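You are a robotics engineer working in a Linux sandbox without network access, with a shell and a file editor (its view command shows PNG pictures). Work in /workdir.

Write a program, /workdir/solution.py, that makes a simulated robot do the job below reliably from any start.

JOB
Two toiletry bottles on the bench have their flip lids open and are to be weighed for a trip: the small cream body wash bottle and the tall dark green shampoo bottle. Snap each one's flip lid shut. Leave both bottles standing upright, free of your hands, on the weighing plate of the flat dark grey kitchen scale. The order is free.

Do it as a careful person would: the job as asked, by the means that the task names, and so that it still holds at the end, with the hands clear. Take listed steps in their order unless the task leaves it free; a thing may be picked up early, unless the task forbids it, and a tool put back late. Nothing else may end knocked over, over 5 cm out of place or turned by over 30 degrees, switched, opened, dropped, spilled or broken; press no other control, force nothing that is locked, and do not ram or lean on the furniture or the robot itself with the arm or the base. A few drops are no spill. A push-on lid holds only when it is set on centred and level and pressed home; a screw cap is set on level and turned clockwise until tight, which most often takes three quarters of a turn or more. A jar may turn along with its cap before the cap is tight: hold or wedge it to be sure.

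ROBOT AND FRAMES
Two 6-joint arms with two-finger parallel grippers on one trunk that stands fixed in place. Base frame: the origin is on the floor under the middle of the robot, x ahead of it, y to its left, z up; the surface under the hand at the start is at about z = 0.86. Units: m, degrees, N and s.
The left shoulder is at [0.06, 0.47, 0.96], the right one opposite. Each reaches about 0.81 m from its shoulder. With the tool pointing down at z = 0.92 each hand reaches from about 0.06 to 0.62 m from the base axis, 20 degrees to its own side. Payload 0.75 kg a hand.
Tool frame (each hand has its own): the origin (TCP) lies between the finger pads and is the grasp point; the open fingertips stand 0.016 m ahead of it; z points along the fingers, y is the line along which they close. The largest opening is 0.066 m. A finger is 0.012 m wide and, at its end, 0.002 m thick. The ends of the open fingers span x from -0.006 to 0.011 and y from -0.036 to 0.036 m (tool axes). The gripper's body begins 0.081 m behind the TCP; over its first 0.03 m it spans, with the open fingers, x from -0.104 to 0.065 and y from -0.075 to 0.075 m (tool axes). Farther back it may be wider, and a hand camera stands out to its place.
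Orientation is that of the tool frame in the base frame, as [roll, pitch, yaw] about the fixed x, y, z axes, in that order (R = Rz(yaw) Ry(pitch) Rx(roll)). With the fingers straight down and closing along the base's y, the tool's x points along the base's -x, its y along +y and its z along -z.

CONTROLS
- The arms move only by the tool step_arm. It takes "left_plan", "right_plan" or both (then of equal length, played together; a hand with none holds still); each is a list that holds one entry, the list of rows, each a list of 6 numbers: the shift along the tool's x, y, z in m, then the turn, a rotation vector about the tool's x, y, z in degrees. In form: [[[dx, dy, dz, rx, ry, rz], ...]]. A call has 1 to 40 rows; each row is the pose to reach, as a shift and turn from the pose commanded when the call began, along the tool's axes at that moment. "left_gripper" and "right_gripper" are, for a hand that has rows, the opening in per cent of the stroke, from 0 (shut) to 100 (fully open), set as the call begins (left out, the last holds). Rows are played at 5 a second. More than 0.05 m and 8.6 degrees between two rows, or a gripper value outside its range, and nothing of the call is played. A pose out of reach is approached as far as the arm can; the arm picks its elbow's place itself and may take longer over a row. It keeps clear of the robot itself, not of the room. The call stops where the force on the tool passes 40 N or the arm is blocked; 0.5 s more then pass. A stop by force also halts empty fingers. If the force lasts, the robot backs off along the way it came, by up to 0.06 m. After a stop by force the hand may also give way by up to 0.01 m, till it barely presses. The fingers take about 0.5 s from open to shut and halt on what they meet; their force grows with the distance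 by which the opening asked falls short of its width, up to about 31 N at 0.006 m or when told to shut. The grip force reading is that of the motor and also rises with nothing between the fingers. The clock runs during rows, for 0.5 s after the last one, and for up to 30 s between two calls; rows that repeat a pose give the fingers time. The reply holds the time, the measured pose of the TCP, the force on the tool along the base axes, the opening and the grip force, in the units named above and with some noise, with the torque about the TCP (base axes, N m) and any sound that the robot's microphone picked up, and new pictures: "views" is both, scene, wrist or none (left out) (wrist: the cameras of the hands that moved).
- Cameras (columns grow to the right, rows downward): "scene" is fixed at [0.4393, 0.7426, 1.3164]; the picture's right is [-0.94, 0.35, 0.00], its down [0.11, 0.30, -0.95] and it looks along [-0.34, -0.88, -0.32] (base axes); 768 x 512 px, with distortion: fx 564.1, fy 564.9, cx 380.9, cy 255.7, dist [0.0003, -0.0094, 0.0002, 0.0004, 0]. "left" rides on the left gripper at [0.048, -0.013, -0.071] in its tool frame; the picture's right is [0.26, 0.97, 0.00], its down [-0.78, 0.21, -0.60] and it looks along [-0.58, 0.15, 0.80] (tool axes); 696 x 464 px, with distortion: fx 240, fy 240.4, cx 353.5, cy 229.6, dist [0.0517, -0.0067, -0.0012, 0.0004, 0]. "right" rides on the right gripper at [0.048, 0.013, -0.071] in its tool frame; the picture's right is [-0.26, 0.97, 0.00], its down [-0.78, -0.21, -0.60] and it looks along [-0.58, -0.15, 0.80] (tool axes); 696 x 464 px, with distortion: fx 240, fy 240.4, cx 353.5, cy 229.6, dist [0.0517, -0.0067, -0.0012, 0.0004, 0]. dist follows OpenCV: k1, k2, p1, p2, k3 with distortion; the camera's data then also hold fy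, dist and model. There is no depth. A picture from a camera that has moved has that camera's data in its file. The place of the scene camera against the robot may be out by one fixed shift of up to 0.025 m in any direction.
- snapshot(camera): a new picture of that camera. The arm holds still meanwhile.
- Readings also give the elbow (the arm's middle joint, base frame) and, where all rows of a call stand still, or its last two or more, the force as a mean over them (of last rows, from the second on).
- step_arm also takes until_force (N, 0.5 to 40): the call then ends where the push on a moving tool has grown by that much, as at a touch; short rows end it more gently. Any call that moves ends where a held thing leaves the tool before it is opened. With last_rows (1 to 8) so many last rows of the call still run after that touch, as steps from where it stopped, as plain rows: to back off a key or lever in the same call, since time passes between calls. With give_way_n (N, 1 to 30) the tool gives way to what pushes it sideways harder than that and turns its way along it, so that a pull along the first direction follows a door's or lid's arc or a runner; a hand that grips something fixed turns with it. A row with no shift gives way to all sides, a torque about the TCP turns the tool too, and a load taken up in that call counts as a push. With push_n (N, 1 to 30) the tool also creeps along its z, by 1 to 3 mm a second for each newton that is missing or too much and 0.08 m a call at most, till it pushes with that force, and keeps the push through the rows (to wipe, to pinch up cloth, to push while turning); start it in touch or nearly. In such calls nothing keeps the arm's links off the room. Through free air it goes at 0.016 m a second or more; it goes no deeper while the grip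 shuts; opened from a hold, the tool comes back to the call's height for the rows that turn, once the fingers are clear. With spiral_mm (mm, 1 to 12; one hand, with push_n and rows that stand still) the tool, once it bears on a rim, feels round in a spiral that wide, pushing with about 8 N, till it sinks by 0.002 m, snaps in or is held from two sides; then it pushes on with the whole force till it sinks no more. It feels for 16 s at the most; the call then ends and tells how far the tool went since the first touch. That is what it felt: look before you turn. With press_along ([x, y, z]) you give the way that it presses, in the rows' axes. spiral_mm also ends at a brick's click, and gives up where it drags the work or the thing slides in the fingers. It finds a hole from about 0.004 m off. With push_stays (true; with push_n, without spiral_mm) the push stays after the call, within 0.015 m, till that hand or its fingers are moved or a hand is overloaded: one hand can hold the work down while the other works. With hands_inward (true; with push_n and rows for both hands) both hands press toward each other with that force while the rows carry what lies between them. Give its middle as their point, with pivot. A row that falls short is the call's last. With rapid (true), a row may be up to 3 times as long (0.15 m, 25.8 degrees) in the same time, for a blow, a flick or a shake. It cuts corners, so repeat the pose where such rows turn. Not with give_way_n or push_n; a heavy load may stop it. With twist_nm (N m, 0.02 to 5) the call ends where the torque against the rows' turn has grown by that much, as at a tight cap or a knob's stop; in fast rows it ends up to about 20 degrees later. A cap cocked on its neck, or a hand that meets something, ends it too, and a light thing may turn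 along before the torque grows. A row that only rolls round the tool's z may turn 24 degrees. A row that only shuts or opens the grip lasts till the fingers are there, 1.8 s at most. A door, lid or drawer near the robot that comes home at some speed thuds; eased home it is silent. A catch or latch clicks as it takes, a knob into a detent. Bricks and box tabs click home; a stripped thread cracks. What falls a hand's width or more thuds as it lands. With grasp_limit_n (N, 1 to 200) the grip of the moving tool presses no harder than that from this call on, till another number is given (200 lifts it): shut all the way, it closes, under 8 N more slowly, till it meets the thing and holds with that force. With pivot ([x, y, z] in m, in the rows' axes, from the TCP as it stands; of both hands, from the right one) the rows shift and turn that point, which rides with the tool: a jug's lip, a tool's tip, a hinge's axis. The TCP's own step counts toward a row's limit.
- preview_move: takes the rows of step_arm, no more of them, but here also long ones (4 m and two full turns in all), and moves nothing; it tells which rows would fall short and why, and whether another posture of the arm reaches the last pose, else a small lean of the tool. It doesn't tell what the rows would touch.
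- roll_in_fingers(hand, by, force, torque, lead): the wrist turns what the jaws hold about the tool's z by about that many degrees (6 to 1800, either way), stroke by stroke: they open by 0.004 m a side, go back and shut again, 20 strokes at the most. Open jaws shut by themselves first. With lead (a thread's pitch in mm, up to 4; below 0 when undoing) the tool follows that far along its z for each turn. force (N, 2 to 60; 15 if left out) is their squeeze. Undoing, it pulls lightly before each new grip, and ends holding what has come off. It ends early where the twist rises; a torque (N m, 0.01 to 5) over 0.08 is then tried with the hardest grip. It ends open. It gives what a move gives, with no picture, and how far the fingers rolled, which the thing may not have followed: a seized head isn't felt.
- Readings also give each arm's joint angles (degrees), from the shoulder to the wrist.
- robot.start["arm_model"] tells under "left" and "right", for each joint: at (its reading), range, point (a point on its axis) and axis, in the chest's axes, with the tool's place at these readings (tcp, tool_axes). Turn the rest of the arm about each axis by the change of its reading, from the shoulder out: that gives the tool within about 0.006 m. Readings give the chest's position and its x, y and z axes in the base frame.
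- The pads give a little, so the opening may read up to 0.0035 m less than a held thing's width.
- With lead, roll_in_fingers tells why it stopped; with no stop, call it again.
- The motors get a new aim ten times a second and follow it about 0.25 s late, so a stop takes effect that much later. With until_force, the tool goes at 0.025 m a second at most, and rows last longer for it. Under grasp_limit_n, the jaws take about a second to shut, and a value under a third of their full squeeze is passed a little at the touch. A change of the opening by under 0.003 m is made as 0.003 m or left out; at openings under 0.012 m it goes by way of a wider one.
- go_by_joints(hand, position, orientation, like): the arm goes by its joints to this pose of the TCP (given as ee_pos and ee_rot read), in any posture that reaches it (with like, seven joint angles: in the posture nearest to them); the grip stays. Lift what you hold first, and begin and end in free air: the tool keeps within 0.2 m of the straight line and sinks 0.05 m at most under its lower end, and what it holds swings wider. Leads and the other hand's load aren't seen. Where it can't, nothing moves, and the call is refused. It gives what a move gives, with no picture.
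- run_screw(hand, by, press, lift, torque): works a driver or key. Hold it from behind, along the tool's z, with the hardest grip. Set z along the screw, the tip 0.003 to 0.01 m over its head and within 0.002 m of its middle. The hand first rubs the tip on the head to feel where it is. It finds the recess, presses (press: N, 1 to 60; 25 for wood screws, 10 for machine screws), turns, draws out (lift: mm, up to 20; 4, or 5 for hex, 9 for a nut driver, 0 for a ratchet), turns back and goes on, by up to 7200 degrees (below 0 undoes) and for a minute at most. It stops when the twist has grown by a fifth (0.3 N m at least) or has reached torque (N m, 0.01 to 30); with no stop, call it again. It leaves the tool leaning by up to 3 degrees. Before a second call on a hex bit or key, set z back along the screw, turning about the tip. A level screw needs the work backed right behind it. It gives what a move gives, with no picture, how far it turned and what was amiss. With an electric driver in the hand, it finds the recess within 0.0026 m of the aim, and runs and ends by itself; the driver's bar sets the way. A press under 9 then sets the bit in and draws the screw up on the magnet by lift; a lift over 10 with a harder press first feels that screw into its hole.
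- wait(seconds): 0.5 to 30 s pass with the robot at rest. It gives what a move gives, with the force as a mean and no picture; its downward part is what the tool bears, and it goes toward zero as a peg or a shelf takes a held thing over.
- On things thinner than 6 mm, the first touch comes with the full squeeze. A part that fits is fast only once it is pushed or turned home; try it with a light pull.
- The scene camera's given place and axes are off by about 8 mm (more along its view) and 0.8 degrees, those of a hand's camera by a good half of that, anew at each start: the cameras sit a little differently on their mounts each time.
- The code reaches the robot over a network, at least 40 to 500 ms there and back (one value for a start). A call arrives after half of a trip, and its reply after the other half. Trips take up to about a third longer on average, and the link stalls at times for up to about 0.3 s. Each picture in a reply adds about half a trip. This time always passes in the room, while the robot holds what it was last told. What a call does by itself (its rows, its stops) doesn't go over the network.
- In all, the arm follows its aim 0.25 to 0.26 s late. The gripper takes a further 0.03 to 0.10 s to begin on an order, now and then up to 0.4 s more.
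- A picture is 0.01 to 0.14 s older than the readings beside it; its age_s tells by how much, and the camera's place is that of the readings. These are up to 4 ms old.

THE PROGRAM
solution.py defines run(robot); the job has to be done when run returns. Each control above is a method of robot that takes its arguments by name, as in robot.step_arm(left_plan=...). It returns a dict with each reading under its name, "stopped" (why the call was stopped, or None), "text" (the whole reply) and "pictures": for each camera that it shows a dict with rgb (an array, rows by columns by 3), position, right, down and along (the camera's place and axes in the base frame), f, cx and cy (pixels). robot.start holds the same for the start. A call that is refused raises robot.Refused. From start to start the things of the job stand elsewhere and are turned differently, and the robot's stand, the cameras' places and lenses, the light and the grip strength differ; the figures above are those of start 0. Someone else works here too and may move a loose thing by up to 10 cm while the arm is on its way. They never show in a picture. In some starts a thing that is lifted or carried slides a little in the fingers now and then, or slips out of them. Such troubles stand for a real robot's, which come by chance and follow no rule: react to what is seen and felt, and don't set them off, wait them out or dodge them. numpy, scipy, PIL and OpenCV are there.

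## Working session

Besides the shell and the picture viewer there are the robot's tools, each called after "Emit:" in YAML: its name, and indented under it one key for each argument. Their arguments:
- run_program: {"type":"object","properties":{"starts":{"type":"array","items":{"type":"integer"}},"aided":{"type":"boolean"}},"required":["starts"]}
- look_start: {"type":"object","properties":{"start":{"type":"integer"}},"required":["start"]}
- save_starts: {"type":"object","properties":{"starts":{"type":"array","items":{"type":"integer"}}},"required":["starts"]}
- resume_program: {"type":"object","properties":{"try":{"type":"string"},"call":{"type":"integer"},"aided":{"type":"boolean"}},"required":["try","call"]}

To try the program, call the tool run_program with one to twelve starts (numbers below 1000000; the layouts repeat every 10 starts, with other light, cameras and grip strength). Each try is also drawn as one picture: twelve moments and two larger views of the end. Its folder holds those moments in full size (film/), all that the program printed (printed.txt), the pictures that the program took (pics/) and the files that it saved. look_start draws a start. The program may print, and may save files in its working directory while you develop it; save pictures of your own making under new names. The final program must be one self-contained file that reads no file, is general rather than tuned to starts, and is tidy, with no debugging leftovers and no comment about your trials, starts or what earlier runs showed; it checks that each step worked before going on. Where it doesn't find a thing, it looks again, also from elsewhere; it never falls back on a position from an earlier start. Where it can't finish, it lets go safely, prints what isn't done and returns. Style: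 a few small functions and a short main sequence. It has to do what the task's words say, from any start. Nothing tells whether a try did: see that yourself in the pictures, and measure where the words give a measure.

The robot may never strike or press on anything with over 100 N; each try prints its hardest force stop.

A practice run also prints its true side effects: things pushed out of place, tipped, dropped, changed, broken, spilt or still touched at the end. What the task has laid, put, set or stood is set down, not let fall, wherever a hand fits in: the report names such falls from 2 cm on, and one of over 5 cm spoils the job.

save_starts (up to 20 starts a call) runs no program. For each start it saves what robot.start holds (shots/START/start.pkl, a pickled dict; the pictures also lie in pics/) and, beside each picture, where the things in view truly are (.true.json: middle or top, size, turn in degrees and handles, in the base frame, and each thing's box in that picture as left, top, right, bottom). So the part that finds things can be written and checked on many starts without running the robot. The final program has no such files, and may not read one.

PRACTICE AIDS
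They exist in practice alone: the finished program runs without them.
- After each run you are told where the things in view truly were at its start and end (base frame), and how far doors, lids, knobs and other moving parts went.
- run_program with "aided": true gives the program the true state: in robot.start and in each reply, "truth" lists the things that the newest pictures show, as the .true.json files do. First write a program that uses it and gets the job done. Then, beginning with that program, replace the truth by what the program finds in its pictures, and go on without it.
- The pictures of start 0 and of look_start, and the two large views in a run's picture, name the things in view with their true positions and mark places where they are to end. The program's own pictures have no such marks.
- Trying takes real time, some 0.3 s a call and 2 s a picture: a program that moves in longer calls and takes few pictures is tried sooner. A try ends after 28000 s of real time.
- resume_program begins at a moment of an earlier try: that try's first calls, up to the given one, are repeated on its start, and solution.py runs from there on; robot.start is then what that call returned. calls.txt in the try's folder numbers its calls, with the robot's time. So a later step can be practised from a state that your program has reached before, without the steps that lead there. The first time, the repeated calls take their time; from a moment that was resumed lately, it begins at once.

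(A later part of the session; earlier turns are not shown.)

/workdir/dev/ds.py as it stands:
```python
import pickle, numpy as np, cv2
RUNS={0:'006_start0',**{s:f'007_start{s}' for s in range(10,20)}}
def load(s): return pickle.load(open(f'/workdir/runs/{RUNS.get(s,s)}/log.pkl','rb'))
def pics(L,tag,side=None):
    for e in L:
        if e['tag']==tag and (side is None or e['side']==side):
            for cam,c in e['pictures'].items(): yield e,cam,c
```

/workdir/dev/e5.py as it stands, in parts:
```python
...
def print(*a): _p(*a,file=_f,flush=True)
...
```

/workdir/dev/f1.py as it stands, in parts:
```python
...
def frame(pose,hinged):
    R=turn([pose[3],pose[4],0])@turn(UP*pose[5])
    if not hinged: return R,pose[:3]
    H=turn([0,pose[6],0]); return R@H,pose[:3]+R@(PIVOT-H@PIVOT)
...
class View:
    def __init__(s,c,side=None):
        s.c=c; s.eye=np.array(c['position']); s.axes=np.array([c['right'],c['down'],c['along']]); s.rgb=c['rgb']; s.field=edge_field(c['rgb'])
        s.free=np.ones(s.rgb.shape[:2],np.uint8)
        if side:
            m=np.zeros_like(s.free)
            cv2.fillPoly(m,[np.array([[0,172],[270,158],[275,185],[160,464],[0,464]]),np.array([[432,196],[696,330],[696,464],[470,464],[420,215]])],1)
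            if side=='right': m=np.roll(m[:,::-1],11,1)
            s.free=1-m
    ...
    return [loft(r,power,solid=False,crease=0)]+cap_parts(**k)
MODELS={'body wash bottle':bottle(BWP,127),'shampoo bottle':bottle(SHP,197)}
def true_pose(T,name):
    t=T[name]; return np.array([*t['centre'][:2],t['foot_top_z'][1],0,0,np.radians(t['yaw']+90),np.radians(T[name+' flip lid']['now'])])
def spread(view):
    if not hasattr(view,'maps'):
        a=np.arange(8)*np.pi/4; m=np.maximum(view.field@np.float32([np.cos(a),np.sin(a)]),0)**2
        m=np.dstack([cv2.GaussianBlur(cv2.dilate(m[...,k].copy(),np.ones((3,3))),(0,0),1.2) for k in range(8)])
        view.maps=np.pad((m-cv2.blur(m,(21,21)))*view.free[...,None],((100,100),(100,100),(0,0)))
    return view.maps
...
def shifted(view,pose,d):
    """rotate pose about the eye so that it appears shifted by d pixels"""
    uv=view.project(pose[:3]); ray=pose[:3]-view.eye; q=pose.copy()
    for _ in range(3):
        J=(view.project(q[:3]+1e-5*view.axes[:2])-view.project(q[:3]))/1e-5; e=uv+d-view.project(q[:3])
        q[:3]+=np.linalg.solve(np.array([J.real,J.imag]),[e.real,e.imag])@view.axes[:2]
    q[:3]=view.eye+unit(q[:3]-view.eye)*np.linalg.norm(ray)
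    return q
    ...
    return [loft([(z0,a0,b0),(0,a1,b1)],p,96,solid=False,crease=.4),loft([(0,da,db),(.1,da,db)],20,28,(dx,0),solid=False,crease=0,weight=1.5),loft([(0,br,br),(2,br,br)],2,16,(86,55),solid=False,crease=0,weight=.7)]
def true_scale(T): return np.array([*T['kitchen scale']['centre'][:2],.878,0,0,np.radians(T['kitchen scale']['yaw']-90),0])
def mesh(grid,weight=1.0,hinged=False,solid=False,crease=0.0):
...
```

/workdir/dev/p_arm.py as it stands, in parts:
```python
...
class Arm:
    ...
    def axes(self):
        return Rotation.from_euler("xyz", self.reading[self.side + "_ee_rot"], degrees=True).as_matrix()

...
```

```bash
cd /workdir/dev
cat > p_head.py <<'E'
from itertools import product
from types import SimpleNamespace

import cv2
import numpy as np
from scipy.spatial.transform import Rotation

UP = np.array([0.0, 0.0, 1.0])
BENCH_Z = 0.86
STROKE = 0.066


def unit(v):
    return v / np.linalg.norm(v, axis=-1, keepdims=True)


def level(v):
    return np.asarray(v) * [1, 1, 0]


def turn(rotvec):
    return cv2.Rodrigues(np.array(rotvec, float))[0]


def heading(angle):
    return np.stack([np.cos(angle), np.sin(angle), 0 * angle], -1)
E
cat > p_shape.py <<'E'
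# Shapes. A thing is a list of convex parts; its pose is x, y, z, two tilts, yaw and lid angle.
# A bottle's origin is the top of its collar, with x toward the hinge. The scale's origin is
# the middle of its top, with x toward the display.

HINGE = np.array([0.0155, 0.0, 0.001])


def mesh(grid, weight=1.0, crease=0.0, solid=False, hinged=False):
    """The edges and faces of a part, from a stack of rings of points in mm."""
    grid = grid / 1000
    around, rise = np.roll(grid, -1, 1) - grid, np.diff(grid, axis=0)
    sides, end = unit(np.cross(around[1:] + around[:-1], rise)), np.tile(UP, (1, grid.shape[1], 1))
    faces = np.concatenate([-end, sides, end])
    flat = lambda *arrays: np.concatenate([a.reshape(-1, 3) for a in arrays])
    one, other, planes = flat(faces[:-1], sides), flat(faces[1:], np.roll(sides, 1, 1)), flat(faces[1:], -UP)
    return SimpleNamespace(
        points=flat(grid + around / 2, grid[:-1] + rise / 2), steps=flat(around, rise), one=one, other=other,
        crease=crease * ((one * other).sum(1) < 0.6), weight=weight, solid=solid, hinged=hinged,
        planes=planes, offsets=(planes * flat(grid, grid[0, 0])).sum(1))


def loft(profile, power=2, count=32, centre=(0, 0, 0), **traits):
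    """A part with superelliptic sections, from rows of height, half depth and half width in mm."""
    height, depth, width = np.array(profile, float).T
    levels = np.unique(np.concatenate([np.linspace(a, b, int((b - a) / 7) + 2) for a, b in zip(height, height[1:])]))
    rim = np.exp(1j * np.linspace(0, 2 * np.pi, 721))
    rim /= (abs(rim.real) ** power + abs(rim.imag) ** power) ** (1 / power)
    length = np.r_[0, np.cumsum(np.hypot(np.diff(rim.real) * depth.max(), np.diff(rim.imag) * width.max()))]
    rim = np.interp(np.arange(count) / count * length[-1], length, rim)
    x, y = np.outer(np.interp(levels, height, depth), rim.real), np.outer(np.interp(levels, height, width), rim.imag)
    return mesh(np.stack(np.broadcast_arrays(x, y, levels[:, None]), -1) + centre, **traits)


def bottle_parts(height, profile):
    cap = dict(weight=1.5, crease=0.6, solid=True)
    return [loft(profile, 2.6, centre=(0, 0, -height)),
            loft([(-18.6, 15.2, 15.2), (0, 15.2, 15.2)], **cap),
            loft([(0.5, 15.2, 15.2), (7.5, 15.2, 15.2)], hinged=True, **cap),
            loft([(4.3, 3, 5.5), (7.6, 3, 5.5)], 8, 12, (-16.2, 0, 0), hinged=True, **cap)]


def finger_part(side):
    tip = np.array([(x, 32.7, 17) for x in np.linspace(-2.6, 7.6, 4)] + [(7.6, 33, 17), (-2.6, 33, 17)])
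    taper = np.array([(x, 0.07, -1) for x in np.linspace(-0.306, 0.306, 4)] + [(0.222, 0.36, -1), (-0.222, 0.36, -1)])
    return mesh(((tip + np.linspace(36, 0, 13)[:, None, None] * taper) * [1, side, 1])[:, ::side], crease=0.3)


FINGERS = [finger_part(1), finger_part(-1)]
SCALE = [loft([(-3, 109.3, 84), (0, 110, 85)], 13, 96),
         loft([(0, 12.6, 30.9), (0.1, 12.6, 30.9)], 20, 28, (86.6, 0, 0), weight=1.5),
         loft([(0, 8.5, 8.5), (2, 8.5, 8.5)], 2, 16, (86, 55, 0), weight=0.7)]
BODY_WASH = bottle_parts(127, [(0, 15, 26), (8, 18.2, 29.7), (55, 18.5, 30), (70, 18, 28.8), (85, 16.2, 26),
                               (97, 13.3, 21.5), (108, 11, 15)])
SHAMPOO = bottle_parts(197, [(0, 21, 30), (8, 25, 34), (155, 25.2, 33.7), (165, 23, 30.7), (173, 18.5, 24.5),
                             (178, 13.5, 17)])


def frames(pose):
    """Rotation and origin of the fixed parts and of the hinged ones."""
    rot, lid = turn([pose[3], pose[4], 0]) @ turn(UP * pose[5]), turn([0, pose[6], 0])
    return (rot, pose[:3]), (rot @ lid, pose[:3] + rot @ (HINGE - lid @ HINGE))


def outline(parts, pose, eye):
    """Middles, extents, weights and part numbers of the edges that can be seen from the eye."""
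    placed, pieces = frames(pose), []
    for number, part in enumerate(parts):
        rot, origin = placed[part.hinged]
        ray = (eye - origin) @ rot - part.points
        one, other = (part.one * ray).sum(1) > 0, (part.other * ray).sum(1) > 0
        weight = np.where(one != other, 1, part.crease * one) * part.weight
        i = np.flatnonzero(weight)
        pieces.append((part.points[i] @ rot.T + origin, part.steps[i] @ rot.T, weight[i], np.full(len(i), number)))
    points, steps, weights, numbers = (np.concatenate(column) for column in zip(*pieces))
    seen = np.ones(len(points), bool)
    for number, part in enumerate(parts):
        if part.solid:
            rot, origin = placed[part.hinged]
            normals = rot @ part.planes.T
            slope = (eye - points) @ normals + 1e-12
            cut = (part.offsets - 2e-4 - (points - origin) @ normals) / slope
            seen &= (numbers == number) | (np.where(slope < 0, cut, 0).max(1) > np.where(slope > 0, cut, 1).min(1))
    return points[seen], steps[seen], weights[seen], numbers[seen]
E
cat > p_see.py <<'E'
# Seeing. Outlines are fitted to a picture's edges; pixels are complex numbers, column + i row.

PAD = 120


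def edge_field(rgb):
    """Edge strength against the local contrast, as a vector at twice the edge's angle."""
    mix = np.float32([[1, 1, 1], [2.25, 0, -2.25], [-1.125, 2.25, -1.125]]) / 3
    image = cv2.GaussianBlur(np.float32(rgb) @ mix.T, (0, 0), 0.7)
    slope = (cv2.Scharr(image, -1, 1, 0) + 1j * cv2.Scharr(image, -1, 0, 1)) / 32
    doubled, energy = -(slope**2).sum(-1), (abs(slope) ** 2).sum(-1)
    field = cv2.GaussianBlur(np.dstack([doubled.real, doubled.imag]), (0, 0), 0.6)
    return field / (0.7 * np.linalg.norm(field, axis=2) + cv2.GaussianBlur(energy, (0, 0), 3) + 4)[..., None]


def sample(image, pixels):
    return cv2.remap(image, np.float32(pixels.real), np.float32(pixels.imag), cv2.INTER_LINEAR)


class View:
    """A hand camera's picture, with the camera's place and the pixels that the fingers leave free."""

    def __init__(self, picture, eye, axes, free):
        self.picture, self.eye, self.axes, self.free = picture, eye, axes, free
        self.field = edge_field(picture["rgb"])
        angles = np.arange(8) * np.pi / 4
        votes = np.maximum(self.field @ np.float32([np.cos(angles), np.sin(angles)]), 0) ** 2
        votes = cv2.GaussianBlur(cv2.dilate(votes, np.ones((3, 3))), (0, 0), 1.2)
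        self.votes = np.pad((votes - cv2.blur(votes, (21, 21))) * free[..., None], [(PAD, PAD), (PAD, PAD), (0, 0)])

    def project(self, points):
        lens, local = self.picture, (points - self.eye) @ self.axes
        z = (local[..., 0] + 1j * local[..., 1]) / np.maximum(local[..., 2], 1e-3)
        (k1, k2, p1, p2), r2 = lens["dist"][:4], np.minimum(abs(z) ** 2, 4)
        z = z * (1 + k1 * r2 + k2 * r2**2) + 2 * r2 * (p2 + 1j * p1) + z * z * (p2 - 1j * p1)
        return lens["f"] * z.real + lens["cx"] + 1j * (lens["fy"] * z.imag + lens["cy"])

    def ray(self, pixels):
        lens = self.picture
        bent = (pixels.real - lens["cx"]) / lens["f"] + 1j * (pixels.imag - lens["cy"]) / lens["fy"]
        z = bent
        for _ in range(4):
            z = bent / (1 + lens["dist"][0] * abs(z) ** 2 + lens["dist"][1] * abs(z) ** 4)
        return unit(np.stack([z.real, z.imag, np.ones_like(z.real)], -1) @ self.axes.T)

    def trace(self, parts, pose):
        """The outline in the picture."""
        points, steps, weights, numbers = outline(parts, pose, self.eye)
        pixels, runs = self.project(points), self.project(points + steps / 2) - self.project(points - steps / 2)
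        lengths = weights * np.minimum(abs(runs), 12)
        return SimpleNamespace(points=points, numbers=numbers, pixels=pixels, along=runs / (abs(runs) + 1e-9),
                               lengths=lengths, weights=lengths * sample(self.free, pixels[:, None])[:, 0])

    def across(self, line, offsets):
        """How well the picture's edges agree with the outline, at offsets across it."""
        along = line.along[:, None]
        field = sample(self.field, line.pixels[:, None] + 1j * along * offsets)
        return field[..., 0] * (along**2).real + field[..., 1] * (along**2).imag

    def slide(self, parts, pose, reach):
        """The vote for the best shift of the outline by up to reach pixels, and the pose so shifted."""
        line, (rows, columns) = self.trace(parts, pose), self.votes.shape[:2]
        u, v = np.int32(line.pixels.real + PAD + 0.5), np.int32(line.pixels.imag + PAD + 0.5)
        inside = (u >= reach) & (u < columns - reach) & (v >= reach) & (v < rows - reach)
        cells = (v * columns + u) * 8 + np.int32(np.round(np.angle(line.along) * 8 / np.pi)) % 8
        du, dv = (g.ravel() for g in np.mgrid[-reach:reach + 1:2, -reach:reach + 1:2])
        votes = line.lengths[inside] @ self.votes.take(cells[inside, None] + (dv * columns + du) * 8)
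        best = votes.argmax()
        ray = self.ray(self.project(pose[:3]) + du[best] + 1j * dv[best])
        return votes[best] / line.lengths.sum(), np.r_[self.eye + ray * np.linalg.norm(pose[:3] - self.eye), pose[3:]]

    def refine(self, parts, pose, prior, spread):
        """Draws the outline onto the nearest edges, with the pose tied to the prior by its spread."""
        for reach in (5, 4, 3, 3, 2, 2, 1.5, 1.2, 1.2):
            line, offsets = self.trace(parts, pose), np.arange(-2 * reach - 1, 2 * reach + 1.1, 0.5)
            odds = np.maximum(self.across(line, offsets), 0) ** 4 * np.exp(-0.5 * (offsets / reach) ** 2)
            total = odds.sum(1) + 1e-9
            shift = odds @ offsets / total
            blur = odds @ offsets**2 / total - shift**2
            trust = line.weights / 8 * total / (total + 0.06) / (blur + 0.5) / (1 + (shift / reach) ** 2)
            rot, lever = frames(pose)[0][0], line.points - pose[:3]
            hinged = np.array([part.hinged for part in parts])[line.numbers, None]
            moves = [axis + 0 * lever for axis in np.eye(3)]
            moves += [np.cross(axis, lever) for axis in (*np.eye(3)[:2], rot[:, 2])]
            moves += [np.cross(rot[:, 1], lever - rot @ HINGE) * hinged]
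            slopes = ((self.project(line.points + 1e-5 * np.array(moves)) - line.pixels) / (1e-5j * line.along)).real
            pose = pose + np.linalg.solve(slopes * trust @ slopes.T + np.diag(spread**-2),
                                          slopes * trust @ shift + (prior - pose) / spread**2)
        return self.judge(parts, pose, np.sum(((pose - prior) / spread) ** 2))

    def judge(self, parts, pose, stretch):
        """A fit: match is the mean edge contrast on its outline, merit also counts the outline's length."""
        line = self.trace(parts, pose)
        edges = self.across(line, np.array([0, -0.7, 0.7, -5, -3.5, 3.5, 5]))
        contrast = edges[:, :3].max(1) - 0.7 * np.maximum(edges[:, 3:].mean(1), 0)
        mean = lambda weights: weights @ contrast / (weights.sum() + 20)
        return SimpleNamespace(
            pose=pose, match=mean(line.weights), shown=line.weights.sum() / line.lengths.sum(),
            part_match=[mean(line.weights * (line.numbers == number)) for number in range(len(parts))],
            merit=line.weights @ (contrast - 0.25) - stretch)
E
cat > lib.py <<'E'
import pickle,sys,time
for _n in ('p_head','p_shape','p_see'): exec(open(f'/workdir/dev/{_n}.py').read())
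from ds import *; from plt import grid as mosaic
PARTS={'body wash bottle':BODY_WASH,'shampoo bottle':SHAMPOO,'kitchen scale':SCALE}
def true_pose(T,name):
    t=T[name]
    if name=='kitchen scale': return np.array([*t['centre'][:2],.878,0,0,np.radians(t['yaw']-90),0])
    return np.array([*t['centre'][:2],t['foot_top_z'][1],0,0,np.radians(t['yaw']+90),np.radians(T[name+' flip lid']['now'])])
def paint(im,view,parts,pose,zoom,o,col=(255,0,255)):
    l=view.trace(parts,pose)
    for p,w in zip(l.pixels,l.weights):
        if w>0: cv2.circle(im,(int(((p.real-o[0]+.5)*zoom-.5)*16),int(((p.imag-o[1]+.5)*zoom-.5)*16)),12,col,-1,cv2.LINE_AA,4)
def show(view,parts,pose,size=340,pad=12,text=''):
    l=view.trace(parts,pose); uv=l.pixels[l.weights>0] if (l.weights>0).any() else l.pixels
    w=int(min(max(np.ptp(uv.real),np.ptp(uv.imag))+2*pad,600)); o=(int((uv.real.min()+uv.real.max()-w)/2),int((uv.imag.min()+uv.imag.max()-w)/2))
    im=cv2.warpAffine(view.picture['rgb'][...,::-1].copy(),np.float32([[1,0,-o[0]],[0,1,-o[1]]]),(w,w)); im=cv2.resize(im,(size,size),interpolation=cv2.INTER_CUBIC)
    paint(im,view,parts,pose,size/w,o); cv2.putText(im,text,(2,12),0,.42,(255,255,255),3); cv2.putText(im,text,(2,12),0,.42,(160,0,0))
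    return im
def cam(c): return np.array(c['position']),np.array([c['right'],c['down'],c['along']]).T
def calibrate(c,eye,axes):
    v=View(c,eye,axes,np.ones(c['rgb'].shape[:2],np.uint8)); Z=np.zeros(7); sp=np.array([.006]*3+[1e-3]*4)
    fits=[v.refine(FINGERS,v.slide(FINGERS,Z+[0,0,dz,0,0,0,0],30)[1],Z,sp) for dz in (-.008,0,.008)]
    f=max(fits,key=lambda f:f.merit); v.eye=eye-f.pose[:3]
    free=np.ones(c['rgb'].shape[:2],np.uint8)
    for part in FINGERS:
        tip=np.array([0.0025,np.sign(part.points[0,1])*0.0327,0.017]); px=v.project(np.r_[part.points,tip+(part.points-tip)*1.9])
        cv2.fillConvexPoly(free,cv2.convexHull(np.int32(np.c_[px.real,px.imag])),0)
    return v.eye,cv2.erode(free,np.ones((7,7))),f
class Set:
    def __init__(s,start):
        s.L=load(start); st=pickle.load(open(f'/workdir/shots/{start}/start.pkl','rb')); s.m={}
        for side in ('left','right'):
            A=Rotation.from_euler('xyz',st[side+'_ee_rot'],degrees=True).as_matrix(); e,R=cam(st['pictures'][side]); e0=(e-st[side+'_ee_pos'])@A; R0=A.T@R
            c=list(pics(s.L,'lookout',side))[0][2]; e1,free,f=calibrate(c,e0,R0); s.m[side]=(e0,R0,e1,free,f)
    def view(s,c,side):
        e0,R0,e1,free,f=s.m[side]; e,R=cam(c); A=R@R0.T; pos=e-A@e0
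        v=View(c,pos+A@e1,R,free); v.pos,v.tool=pos,A; return v
E
cat > t6.py <<'E'
from lib import *
for s in RUNS:
  S=Set(s)
  for side in ('left','right'):
    e0,R0,e1,free,f=S.m[side]; out=[]
    for c in [S.L[0]['pictures'][side]]+[c for tag in ('lookout','mid') for e,_,c in pics(S.L,tag,side)]:
        e,_,f=calibrate(c,e0,R0); out.append(np.r_[f.pose[:3]*1000,f.match*10])
    out=np.array(out); print(s,side,np.median(out,0).round(1),abs(out-np.median(out,0)).max(0).round(1))
c=list(pics(S.L,'mid','right'))[0][2]; im=c['rgb'][...,::-1].copy(); im[free==0,2]=150; cv2.imwrite('w.png',im)
E
time python t6.py
```

```text
0 left [ 2.6 -2.2  0.4  6.8] [0.  0.  0.  0.9]
0 right [3.8 3.6 1.2 7.1] [0.  0.  0.2 0.8]
10 left [ 0.2 -4.3  1.5  6.4] [0.1 0.1 0.1 0.5]
10 right [ 0.6  1.  -3.9  5.8] [0.1 0.  0.2 0.3]
11 left [-6.8 -1.1  1.9  6.1] [2.7 2.4 6.9 1. ]
11 right [ 5.8  0.9 -0.6  6.8] [0.  0.  0.2 0.2]
12 left [ 3.2 -2.5 -4.3  6.9] [0.1 0.  0.2 1.2]
12 right [-3.2  2.1 -4.   6.6] [0.  0.1 0.1 0.3]
13 left [ 4.8 -2.  -4.6  6.9] [0.  0.  0.1 0.7]
13 right [ 3.4  1.5 -4.1  7. ] [0.  0.  0.2 1.1]
14 left [ 1.8 -4.5 -1.3  7. ] [0.  0.  0.1 1.7]
14 right [-6.1 -4.9  9.7  6.7] [0.1 0.  0.2 0.5]
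15 left [ 6.3 -3.2 -4.8  5.6] [0.1 0.1 0.2 1.2]
15 right [-1.8 -2.9  1.   6.2] [0.2 0.1 0.4 0.8]
16 left [ 0.5 -2.2  1.7  6.9] [0.  0.  0.1 1.5]
16 right [-5.3 -1.3  4.9  6.8] [0.  0.  0.2 0.2]
17 left [ 2.3 -8.6 -4.5  6.2] [0.  0.  0.1 0.7]
17 right [  2.2  -3.9 -11.9   6. ] [ 6.6  0.9 18.9  0.7]
18 left [-0.7  4.   1.1  6.4] [0.  0.  0.1 1.5]
18 right [ 0.9  5.6 -2.2  6.4] [0.  0.  0.2 0.7]
19 left [ 4.2 -2.1 -2.7  5.3] [2.4 2.8 8.  2.2]
19 right [-2.3  2.8 -1.1  6.6] [0.  0.  0.2 0.7]
real	0m7.783s
user	0m7.459s
sys	0m0.400s
```

View /workdir/dev/w.png

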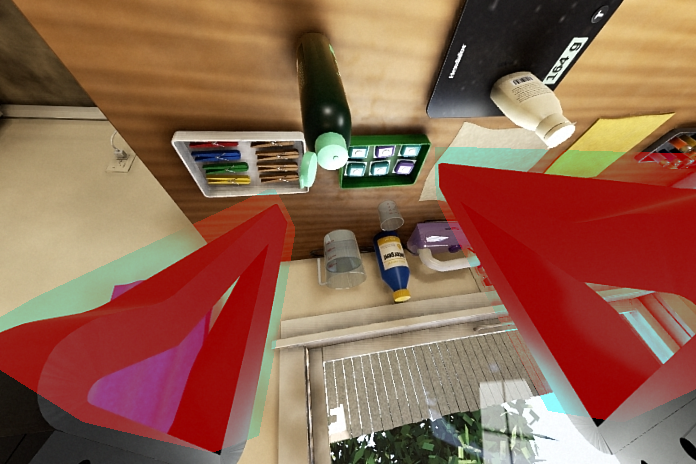

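```bash
cd /workdir/dev; python - <<'E'
t=open('lib.py').read()
t=t.replace("""    fits=[v.refine(FINGERS,v.slide(FINGERS,Z+[0,0,dz,0,0,0,0],30)[1],Z,sp) for dz in (-.008,0,.008)]
    f=max(fits,key=lambda f:f.merit)""","""    tries=sorted((Z+[*o,0,0,0,0] for o in product(np.arange(-.012,.0121,.002),np.arange(-.012,.0121,.002),np.arange(-.012,.0121,.004))),key=lambda p:-v.slide(FINGERS,p,0)[0])
    fits=[v.refine(FINGERS,p,Z,sp) for p in tries[:12]]
    f=max(fits,key=lambda f:f.match)""").replace("(part.points-tip)*1.9","(part.points-tip)*1.7")
open('lib.py','w').write(t)
E
time python t6.py
```

```text
0 left [ 2.6 -2.2  0.4  6.8] [0.  0.  0.  0.9]
0 right [3.8 3.6 1.2 7.1] [0.  0.  0.2 0.8]
10 left [ 0.2 -4.3  1.5  6.4] [0.1 0.1 0.1 0.5]
10 right [ 0.5  1.  -3.8  5.8] [2.1 2.4 5.9 0.3]
11 left [-6.8 -1.1  1.8  6.1] [2.7 2.4 6.8 1.1]
11 right [ 5.8  0.9 -0.6  6.8] [0.  0.  0.2 0.2]
12 left [ 3.2 -2.5 -4.3  6.9] [0.1 0.  0.2 1.2]
12 right [-3.2  2.1 -4.   6.6] [0.  0.1 0.1 0.3]
13 left [ 4.8 -2.  -4.6  6.9] [0.  0.  0.1 0.7]
13 right [ 3.4  1.5 -4.1  7. ] [0.  0.  0.2 1.1]
14 left [ 1.8 -4.5 -1.3  7. ] [0.1 0.  0.2 1.7]
14 right [-6.1 -4.9  9.7  6.7] [0.1 0.  0.1 0.5]
15 left [ 6.3 -3.2 -4.9  5.8] [2.4 2.9 8.7 1. ]
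15 right [-1.8 -2.9  1.   6.2] [0.2 0.1 0.4 0.8]
16 left [ 0.5 -2.2  1.7  6.9] [0.  0.  0.1 1.5]
16 right [-5.3 -1.3  4.9  6.8] [0.  0.  0.2 0.2]
17 left [ 2.3 -8.6 -4.4  6.5] [2.8 2.6 9.  0.6]
17 right [-4.3 -4.7  6.9  6.6] [0.1 0.1 0.2 0.9]
18 left [-0.7  4.   1.1  6.4] [0.  0.  0.1 1.5]
18 right [ 0.9  5.6 -2.2  6.4] [0.  0.  0.2 0.7]
19 left [1.8 0.7 5.2 5.6] [0.1 0.1 0.3 1.9]
19 right [-2.3  2.8 -1.1  6.6] [0.  0.  0.2 0.7]
real	0m48.698s
user	0m48.596s
sys	0m0.278s
```

```bash
cd /workdir/dev; cat > t7.py <<'E'
from lib import *
ims=[]
for s,side,alt in ((17,'left',[-.5,-5.7,4.2]),(10,'right',[-1.6,-1.7,2.3])):
  S=Set(s); e0,R0,e1,free,f=S.m[side]; c=list(pics(S.L,'lookout',side))[0][2]; v=View(c,e0,R0,free*0+1)
  ims.append(show(v,FINGERS,f.pose,690,text=f'{f.match:.2f}')[100:]); g=v.refine(FINGERS,np.r_[alt,0,0,0,0]/1000,np.zeros(7),np.array([.006]*3+[1e-3]*4)); ims.append(show(v,FINGERS,g.pose,690,text=f'{g.match:.2f}')[100:]); print(f.match,f.pose[:3],g.match,g.pose[:3])
cv2.imwrite('w.png',np.uint8(255*(mosaic(ims,2)/255)**.6))
E
python t7.py
```

```text
0.5982147899314705 [ 0.00235138 -0.00855951 -0.0044523 ] 0.5839597233685826 [-0.00051943 -0.00593515  0.00447079]
0.5683728896117834 [ 0.00048404  0.00100374 -0.00373552] 0.5429869445196566 [-0.00167264 -0.00143907  0.00222099]
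```

View /workdir/dev/w.png

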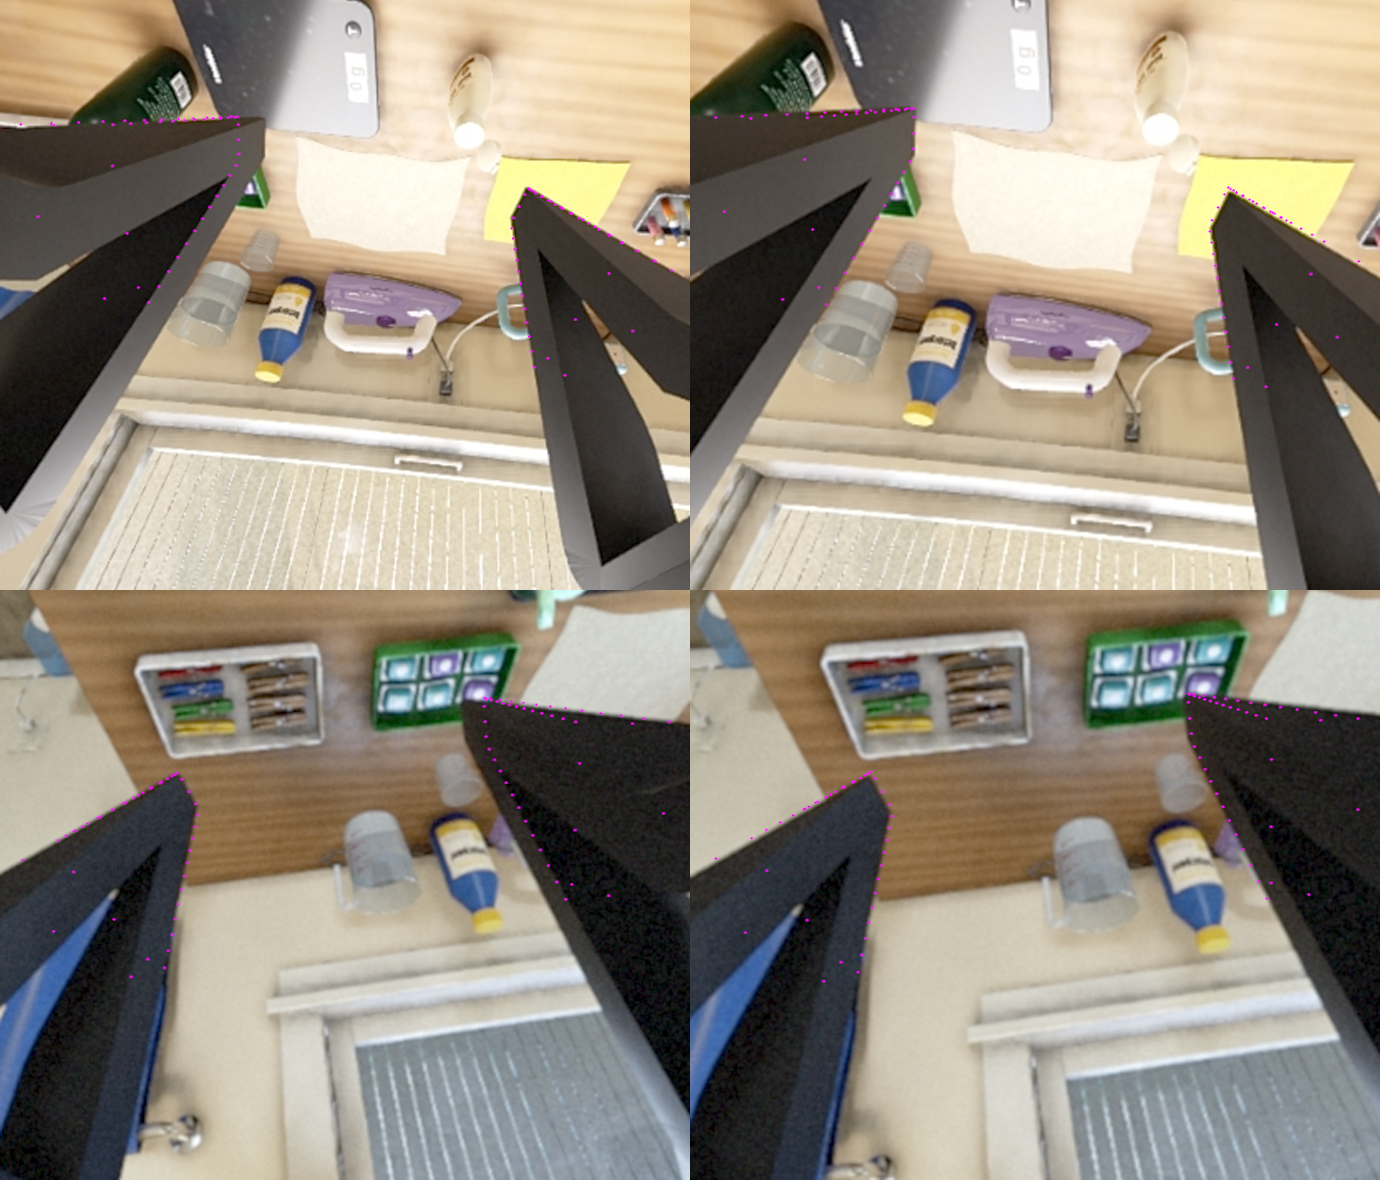

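```bash
cd /workdir/dev; cat >> p_see.py <<'E'


def find_mount(picture, eye, axes):
    """The camera's true place and axes on its hand, from the open fingers, and the pixels they leave free."""
    free = np.ones(picture["rgb"].shape[:2], np.uint8)
    view, grey = View(picture, eye, axes, free), np.float32(picture["rgb"]).mean(2)

    def contrast(pose):
        line = view.trace(FINGERS, pose)
        sides = sample(grey, line.pixels[:, None] + 1j * line.along[:, None] * [-2, 2])
        return np.average(np.sqrt(abs(sides[:, 0] - sides[:, 1])), weights=line.weights)

    rest, spread = np.zeros(7), np.array([0.005] * 3 + [0.008] * 4)
    shifts = product([-0.008, -0.003, 0.003, 0.008], [-0.008, -0.003, 0.003, 0.008], np.arange(-3, 4) * 0.004)
    guesses = sorted((view.slide(FINGERS, np.r_[shift, rest[3:]], 8)[1] for shift in shifts), key=contrast)
    rot, origin = frames(max((view.refine(FINGERS, g, rest, spread).pose for g in guesses[-20:]), key=contrast))[0]
    view.eye, view.axes = (eye - origin) @ rot, rot.T @ axes
    for part in FINGERS:
        tip = part.points[part.points[:, 2].argmax()]
        pixels = view.project(np.r_[part.points, tip + 1.7 * (part.points - tip)])
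        cv2.fillConvexPoly(free, cv2.convexHull(np.int32(np.c_[pixels.real, pixels.imag])), 0)
    return view.eye, view.axes, cv2.erode(free, np.ones((7, 7)))
E
python - <<'E'
t=open('lib.py').read()
a=t.index('def calibrate'); b=t.index('class Set')
t=t[:a]+'''class Set:
    def __init__(s,start):
        s.L=load(start); st=pickle.load(open(f'/workdir/shots/{start}/start.pkl','rb')); s.m={}
        for side in ('left','right'):
            A=Rotation.from_euler('xyz',st[side+'_ee_rot'],degrees=True).as_matrix(); e,R=cam(st['pictures'][side]); e0=(e-st[side+'_ee_pos'])@A; R0=A.T@R
            c=list(pics(s.L,'lookout',side))[0][2]; s.m[side]=(e0,R0,*find_mount(c,e0,R0))
    def view(s,c,side):
        e0,R0,e1,R1,free=s.m[side]; e,R=cam(c); A=R@np.linalg.inv(R0); pos=e-A@e0
        v=View(c,pos+A@e1,A@R1,free); v.pos,v.tool=pos,A; return v
'''
open('lib.py','w').write(t)
E
cat > t6.py <<'E'
from lib import *
for s in RUNS:
  S=Set(s)
  for side in ('left','right'):
    e0,R0=S.m[side][:2]; out=[]
    for c in [S.L[0]['pictures'][side]]+[c for tag in ('lookout','mid') for e,_,c in pics(S.L,tag,side)]:
        e,R,_=find_mount(c,e0,R0); out.append(np.r_[(e0-e)*1000,Rotation.from_matrix(R@R0.T).as_rotvec(degrees=True)])
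    out=np.array(out); print(s,side,np.median(out,0).round(1),abs(out-np.median(out,0))[:,:3].max(1).round(1))
E
time python t6.py
```

```text
0 left [ 2.5 -2.   0.2  0.1 -0.1 -0.3] [0.1 0.1 0.  7.7 0. ]
0 right [ 3.6  3.1  0.8  0.1 -0.2  0.3] [0.  0.1 0.  0.2 0. ]
10 left [ 0.2 -4.1  1.2  0.2 -0.1 -0.3] [0.1 0.1 7.9 8.  0.1]
10 right [-1.2 -1.7  2.9 -0.7  0.1  0.8] [0.2 0.3 0.2 0.1 0.1]
11 left [-6.1 -1.   2.5  0.5  0.5 -0.5] [0.  0.1 0.1 0.1 0.1]
11 right [ 5.4  1.4 -0.7 -0.2 -0.4 -0.1] [0.1 0.1 0.3 0.1 0.3]
12 left [ 3.  -2.1 -4.6  0.1 -0.3 -0.4] [0.  0.1 0.1 7.4 0.1]
12 right [-2.8  2.  -3.7  0.   0.4 -0. ] [0.2 0.1 0.  0.1 0.3]
13 left [ 4.8 -1.7 -4.9  0.2 -0.1 -0.5] [0.1 0.1 0.1 0.1 0.1]
13 right [ 3.5  1.4 -4.1 -0.1  0.1  0.2] [0.1 0.1 0.1 0.  0.1]
14 left [ 1.9 -4.3 -1.3  0.   0.  -0.2] [0.  0.1 0.  8.1 0.1]
14 right [-5.8 -5.   9.8 -0.3  0.1  0.3] [0.1 0.  0.1 0.1 0.1]
15 left [ 6.1 -2.6 -5.3  0.1 -0.2 -0.6] [0.1 0.1 7.8 0.1 0.2]
15 right [-1.3 -2.7  1.4 -0.5  0.3  0.3] [13.9  0.5  0.3  0.1  0.1]
16 left [ 0.6 -2.2  1.8  0.1  0.1 -0.1] [0.  0.  0.1 0.2 0.1]
16 right [-5.3 -0.8  5.  -0.1  0.1 -0.3] [0.1 0.1 0.1 0.1 0. ]
17 left [-0.5 -5.5  4.2  0.2 -0.1 -0.7] [0.  0.2 0.1 8.7 0.2]
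17 right [-4.2 -4.5  7.1 -0.2  0.1 -0. ] [0.1 0.3 0.1 0.  0. ]
18 left [-0.7  3.8  1.1  0.3 -0.1 -0.1] [0.1 0.1 6.3 0.1 0. ]
18 right [ 1.   5.  -2.4  0.1  0.   0.3] [0.  0.1 0.1 0.1 8.6]
19 left [ 3.9 -3.2 -2.3  0.1 -0.1  0.8] [7.7 0.3 0.4 0.2 7.6]
19 right [-2.5  2.9 -1.3 -0.3 -0.2  0.2] [0.1 0.1 0.1 0.  0.2]
real	0m24.183s
user	0m23.991s
sys	0m0.388s
```

```bash
cd /workdir/dev; cat > t7.py <<'E'
from lib import *
ims=[]
for s,side,tag,j,alt in ((19,'left','lookout',0,[1.8,.7,5.2]),(10,'left','lookout',1,[.2,-4.1,1.2])):
  S=Set(s); e0,R0,e1,R1,free=S.m[side]; c=list(pics(S.L,tag,side))[j][2]; e1,R1,free=find_mount(c,e0,R0); v=View(c,e1,R1,free*0+1)
  ims.append(show(v,FINGERS,np.zeros(7),690)[100:600]); v=View(c,e0,R0,free*0+1); g=v.refine(FINGERS,np.r_[alt,0,0,0,0]/1000,np.zeros(7),np.array([.006]*3+[8e-3]*4)); ims.append(show(v,FINGERS,g.pose,690,text=f'{g.match:.2f}')[100:600])
cv2.imwrite('w.png',np.uint8(255*(mosaic(ims,2)/255)**.8))
E
python t7.py
```

```text
(no output)
```

View /workdir/dev/w.png

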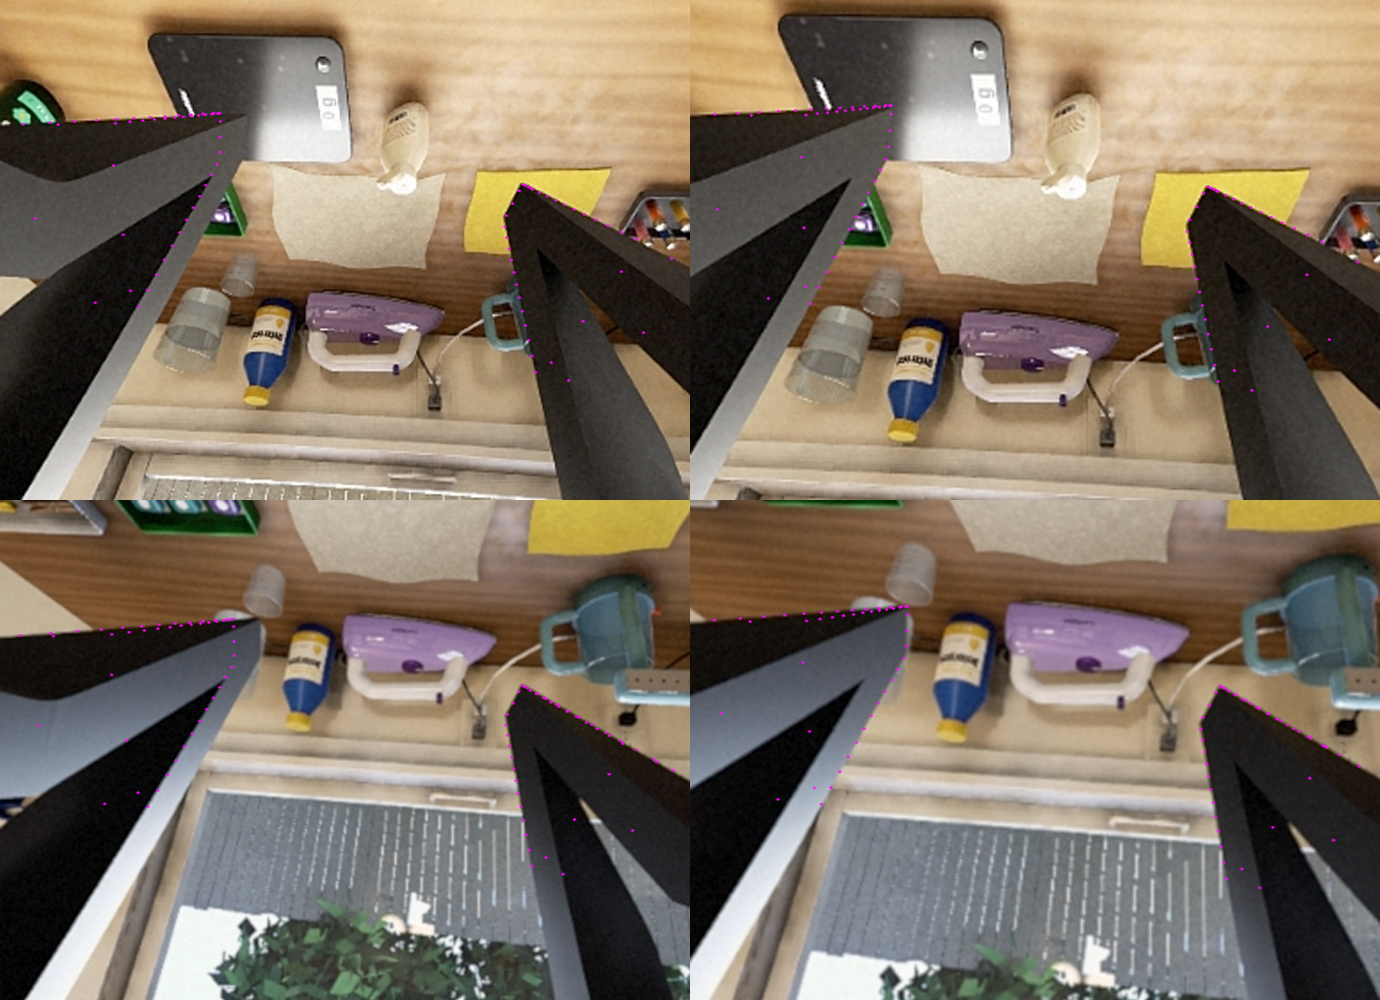

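```bash
cd /workdir/dev; cat > t8.py <<'E'
from lib import *
# back-project the median pictures onto the inner faces
ims=[]
for s,side in ((19,'left'),(15,'left'),(17,'right')):
  S=Set(s); e0,R0=S.m[side][:2]
  E=[c for e in S.L for cam_,c in e['pictures'].items() if cam_==side and e['width'] and e['width']>.0655]; c=dict(E[0]); c['rgb']=np.uint8(np.median([c['rgb'] for c in E],0))
  e,R,free=find_mount(c,e0,R0); v=View(c,e,R,free)
  for sg in (1,-1):
    z,x=np.meshgrid(np.arange(22,-40,-.15),np.arange(-25,30,.15),indexing='ij'); P=np.stack([x,sg*(32.7+.07*(17-z)),z],-1)/1000
    im=np.uint8(255*(sample(c['rgb'],v.project(P))[...,::-1]/255)**.45)
    for zz in range(20,-40,-10):
      for xx in range(-20,30,10): cv2.circle(im,(int((xx+25)/.15),int((22-zz)/.15)),3 if xx==zz==0 else 1,(0,0,255),-1)
    ims.append(im)
cv2.imwrite('w.png',mosaic(ims,3))
E
python t8.py
```

```text
(no output)
```

View /workdir/dev/w.png

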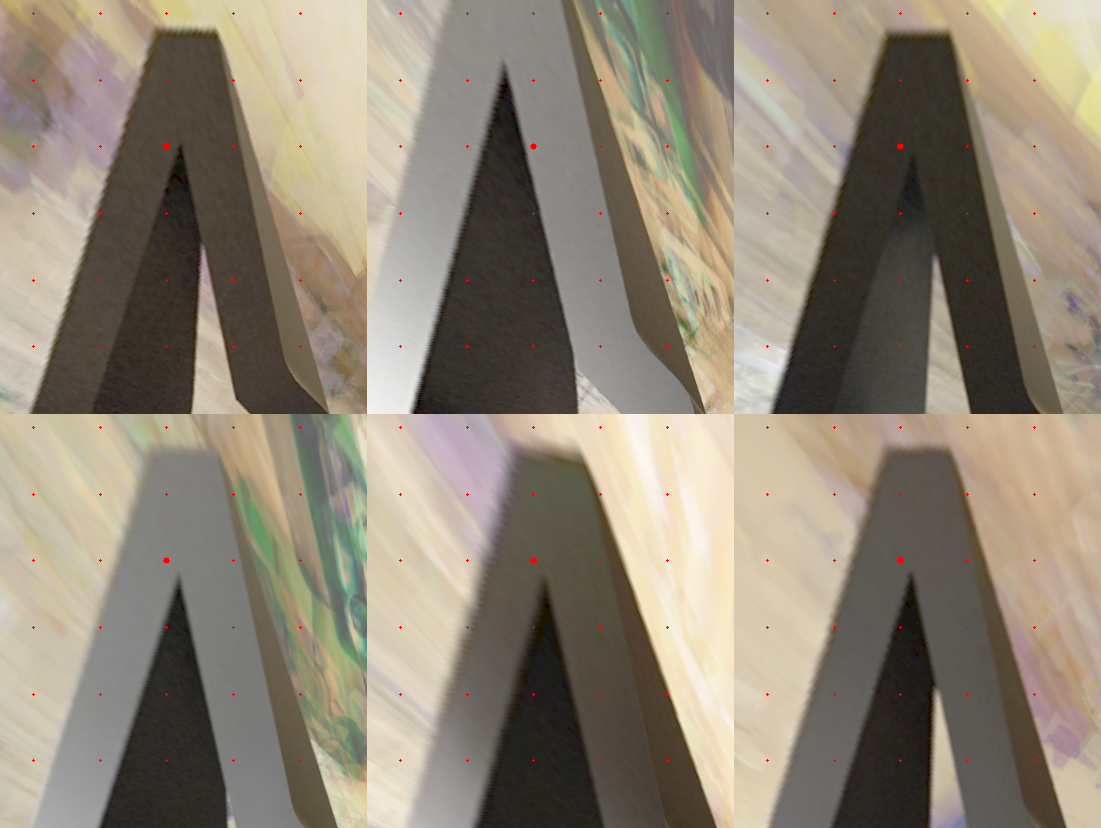

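```bash
cd /workdir/dev; python - <<'E'
t=open('p_shape.py').read()
a=t.index('def finger_part'); b=t.index('SCALE =')
t=t[:a]+'''def wedge(side, left, right, front, flare):
    """An open finger's end, or the hole in its inner face, in the tool frame."""
    inner = 33.9 - 0.07 * front
    tip = [(x, inner, front) for x in np.linspace(left, right, 4)] + [(x, inner + 0.3, front) for x in (right, left)]
    taper = [(x, 0.07, -1) for x in np.linspace(-0.31, 0.225, 4)] + [(x, flare, -1) for x in (0.225, -0.31)]
    grid = tip + np.linspace(front + 20, 0, 13)[:, None, None] * taper
    return mesh((grid * [1, side, 1])[:, ::side], crease=0.3)


FINGERS = [wedge(side, *shape) for shape in ((-2.6, 7.6, 17, 0.36), (1.7, 1.9, -1.6, 0.07)) for side in (1, -1)]
'''+t[b:]
open('p_shape.py','w').write(t)
t=open('p_see.py').read()
a=t.index('    view, grey = View('); b=t.index('    view.eye, view.axes = (eye')
t=t[:a]+'''    view, rest, spread = View(picture, eye, axes, free), np.zeros(7), np.array([0.005] * 3 + [0.008] * 4)
    shifts = product([-0.008, -0.003, 0.003, 0.008], [-0.008, -0.003, 0.003, 0.008], np.arange(-3, 4) * 0.004)
    guesses = sorted((view.slide(FINGERS, np.r_[shift, rest[3:]], 8) for shift in shifts), key=lambda g: -g[0])
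    fits = [view.refine(FINGERS, pose, rest, spread) for _, pose in guesses[:20]]
    rot, origin = frames(max(fits, key=lambda fit: fit.match).pose)[0]
'''+t[b:].replace('for part in FINGERS:','for part in FINGERS[:2]:')
open('p_see.py','w').write(t)
E
time python t6.py
```

```text
0 left [ 2.3 -2.   0.1 -0.  -0.2 -0.2] [0.1 0.1 0.1 0.2 0.1]
0 right [ 3.6  3.4  1.2  0.2 -0.1 -0. ] [0.1 0.3 0.1 0.1 0.2]
10 left [-0.3 -4.1  1.   0.2 -0.3 -0.3] [0.2 0.  0.1 0.3 0.2]
10 right [-1.6 -1.5  2.9 -0.8  0.   0.7] [0.3 0.2 0.1 0.2 0.1]
11 left [-6.6 -1.2  2.1  0.6  0.3 -0.5] [0.1 0.  0.4 0.3 0.1]
11 right [ 5.2  2.  -0.3 -0.4 -0.4 -0.6] [0.1 0.  0.1 0.  0.1]
12 left [ 2.8 -2.  -4.7 -0.  -0.4 -0.4] [0.  0.1 0.1 0.3 0. ]
12 right [-3.4  1.9 -4.1 -0.   0.1  0.1] [0.3 0.2 0.2 0.1 0.1]
13 left [ 4.7 -1.9 -4.8  0.1 -0.1 -0.2] [0.1 0.2 0.1 0.1 0.1]
13 right [ 3.3  1.2 -4.3 -0.  -0.1  0.3] [0.2 0.3 0.1 0.1 0.2]
14 left [ 1.6 -4.2 -1.4 -0.1 -0.1 -0.1] [0.  0.1 0.  0.1 0.1]
14 right [-6.2 -4.9  9.6 -0.3 -0.   0.3] [0.1 0.1 0.  0.  0.1]
15 left [ 6.  -2.6 -5.3 -0.1 -0.2 -0.4] [0.4 0.1 0.2 0.2 0.1]
15 right [-1.7 -2.2  1.4 -0.7  0.1  0.1] [0.2 0.2 0.  0.2 0.3]
16 left [ 0.4 -2.3  1.5  0.  -0.  -0. ] [0.1 0.  0.  0.1 0.1]
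16 right [-5.8 -0.5  4.8 -0.2 -0.2 -0.4] [0.1 0.2 0.  0.1 0. ]
17 left [-0.9 -5.3  3.9  0.2 -0.3 -0.7] [0.1 0.1 0.  0.3 0.2]
17 right [-4.4 -4.2  7.  -0.2 -0.  -0.1] [0.2 0.1 0.1 0.  0. ]
18 left [-1.   3.8  1.   0.3 -0.2 -0.1] [0.2 0.1 0.1 0.1 0. ]
18 right [ 0.7  4.9 -2.5  0.2 -0.1  0.4] [0.1 0.2 0.1 0.3 0.2]
19 left [ 1.6 -0.1  5.3  0.4 -0.1  0.2] [0.1 0.3 0.3 0.  0.1]
19 right [-2.9  3.  -1.6 -0.4 -0.4  0.2] [0.1 0.1 0.  0.1 0.1]
real	0m23.227s
user	0m23.162s
sys	0m0.264s
```

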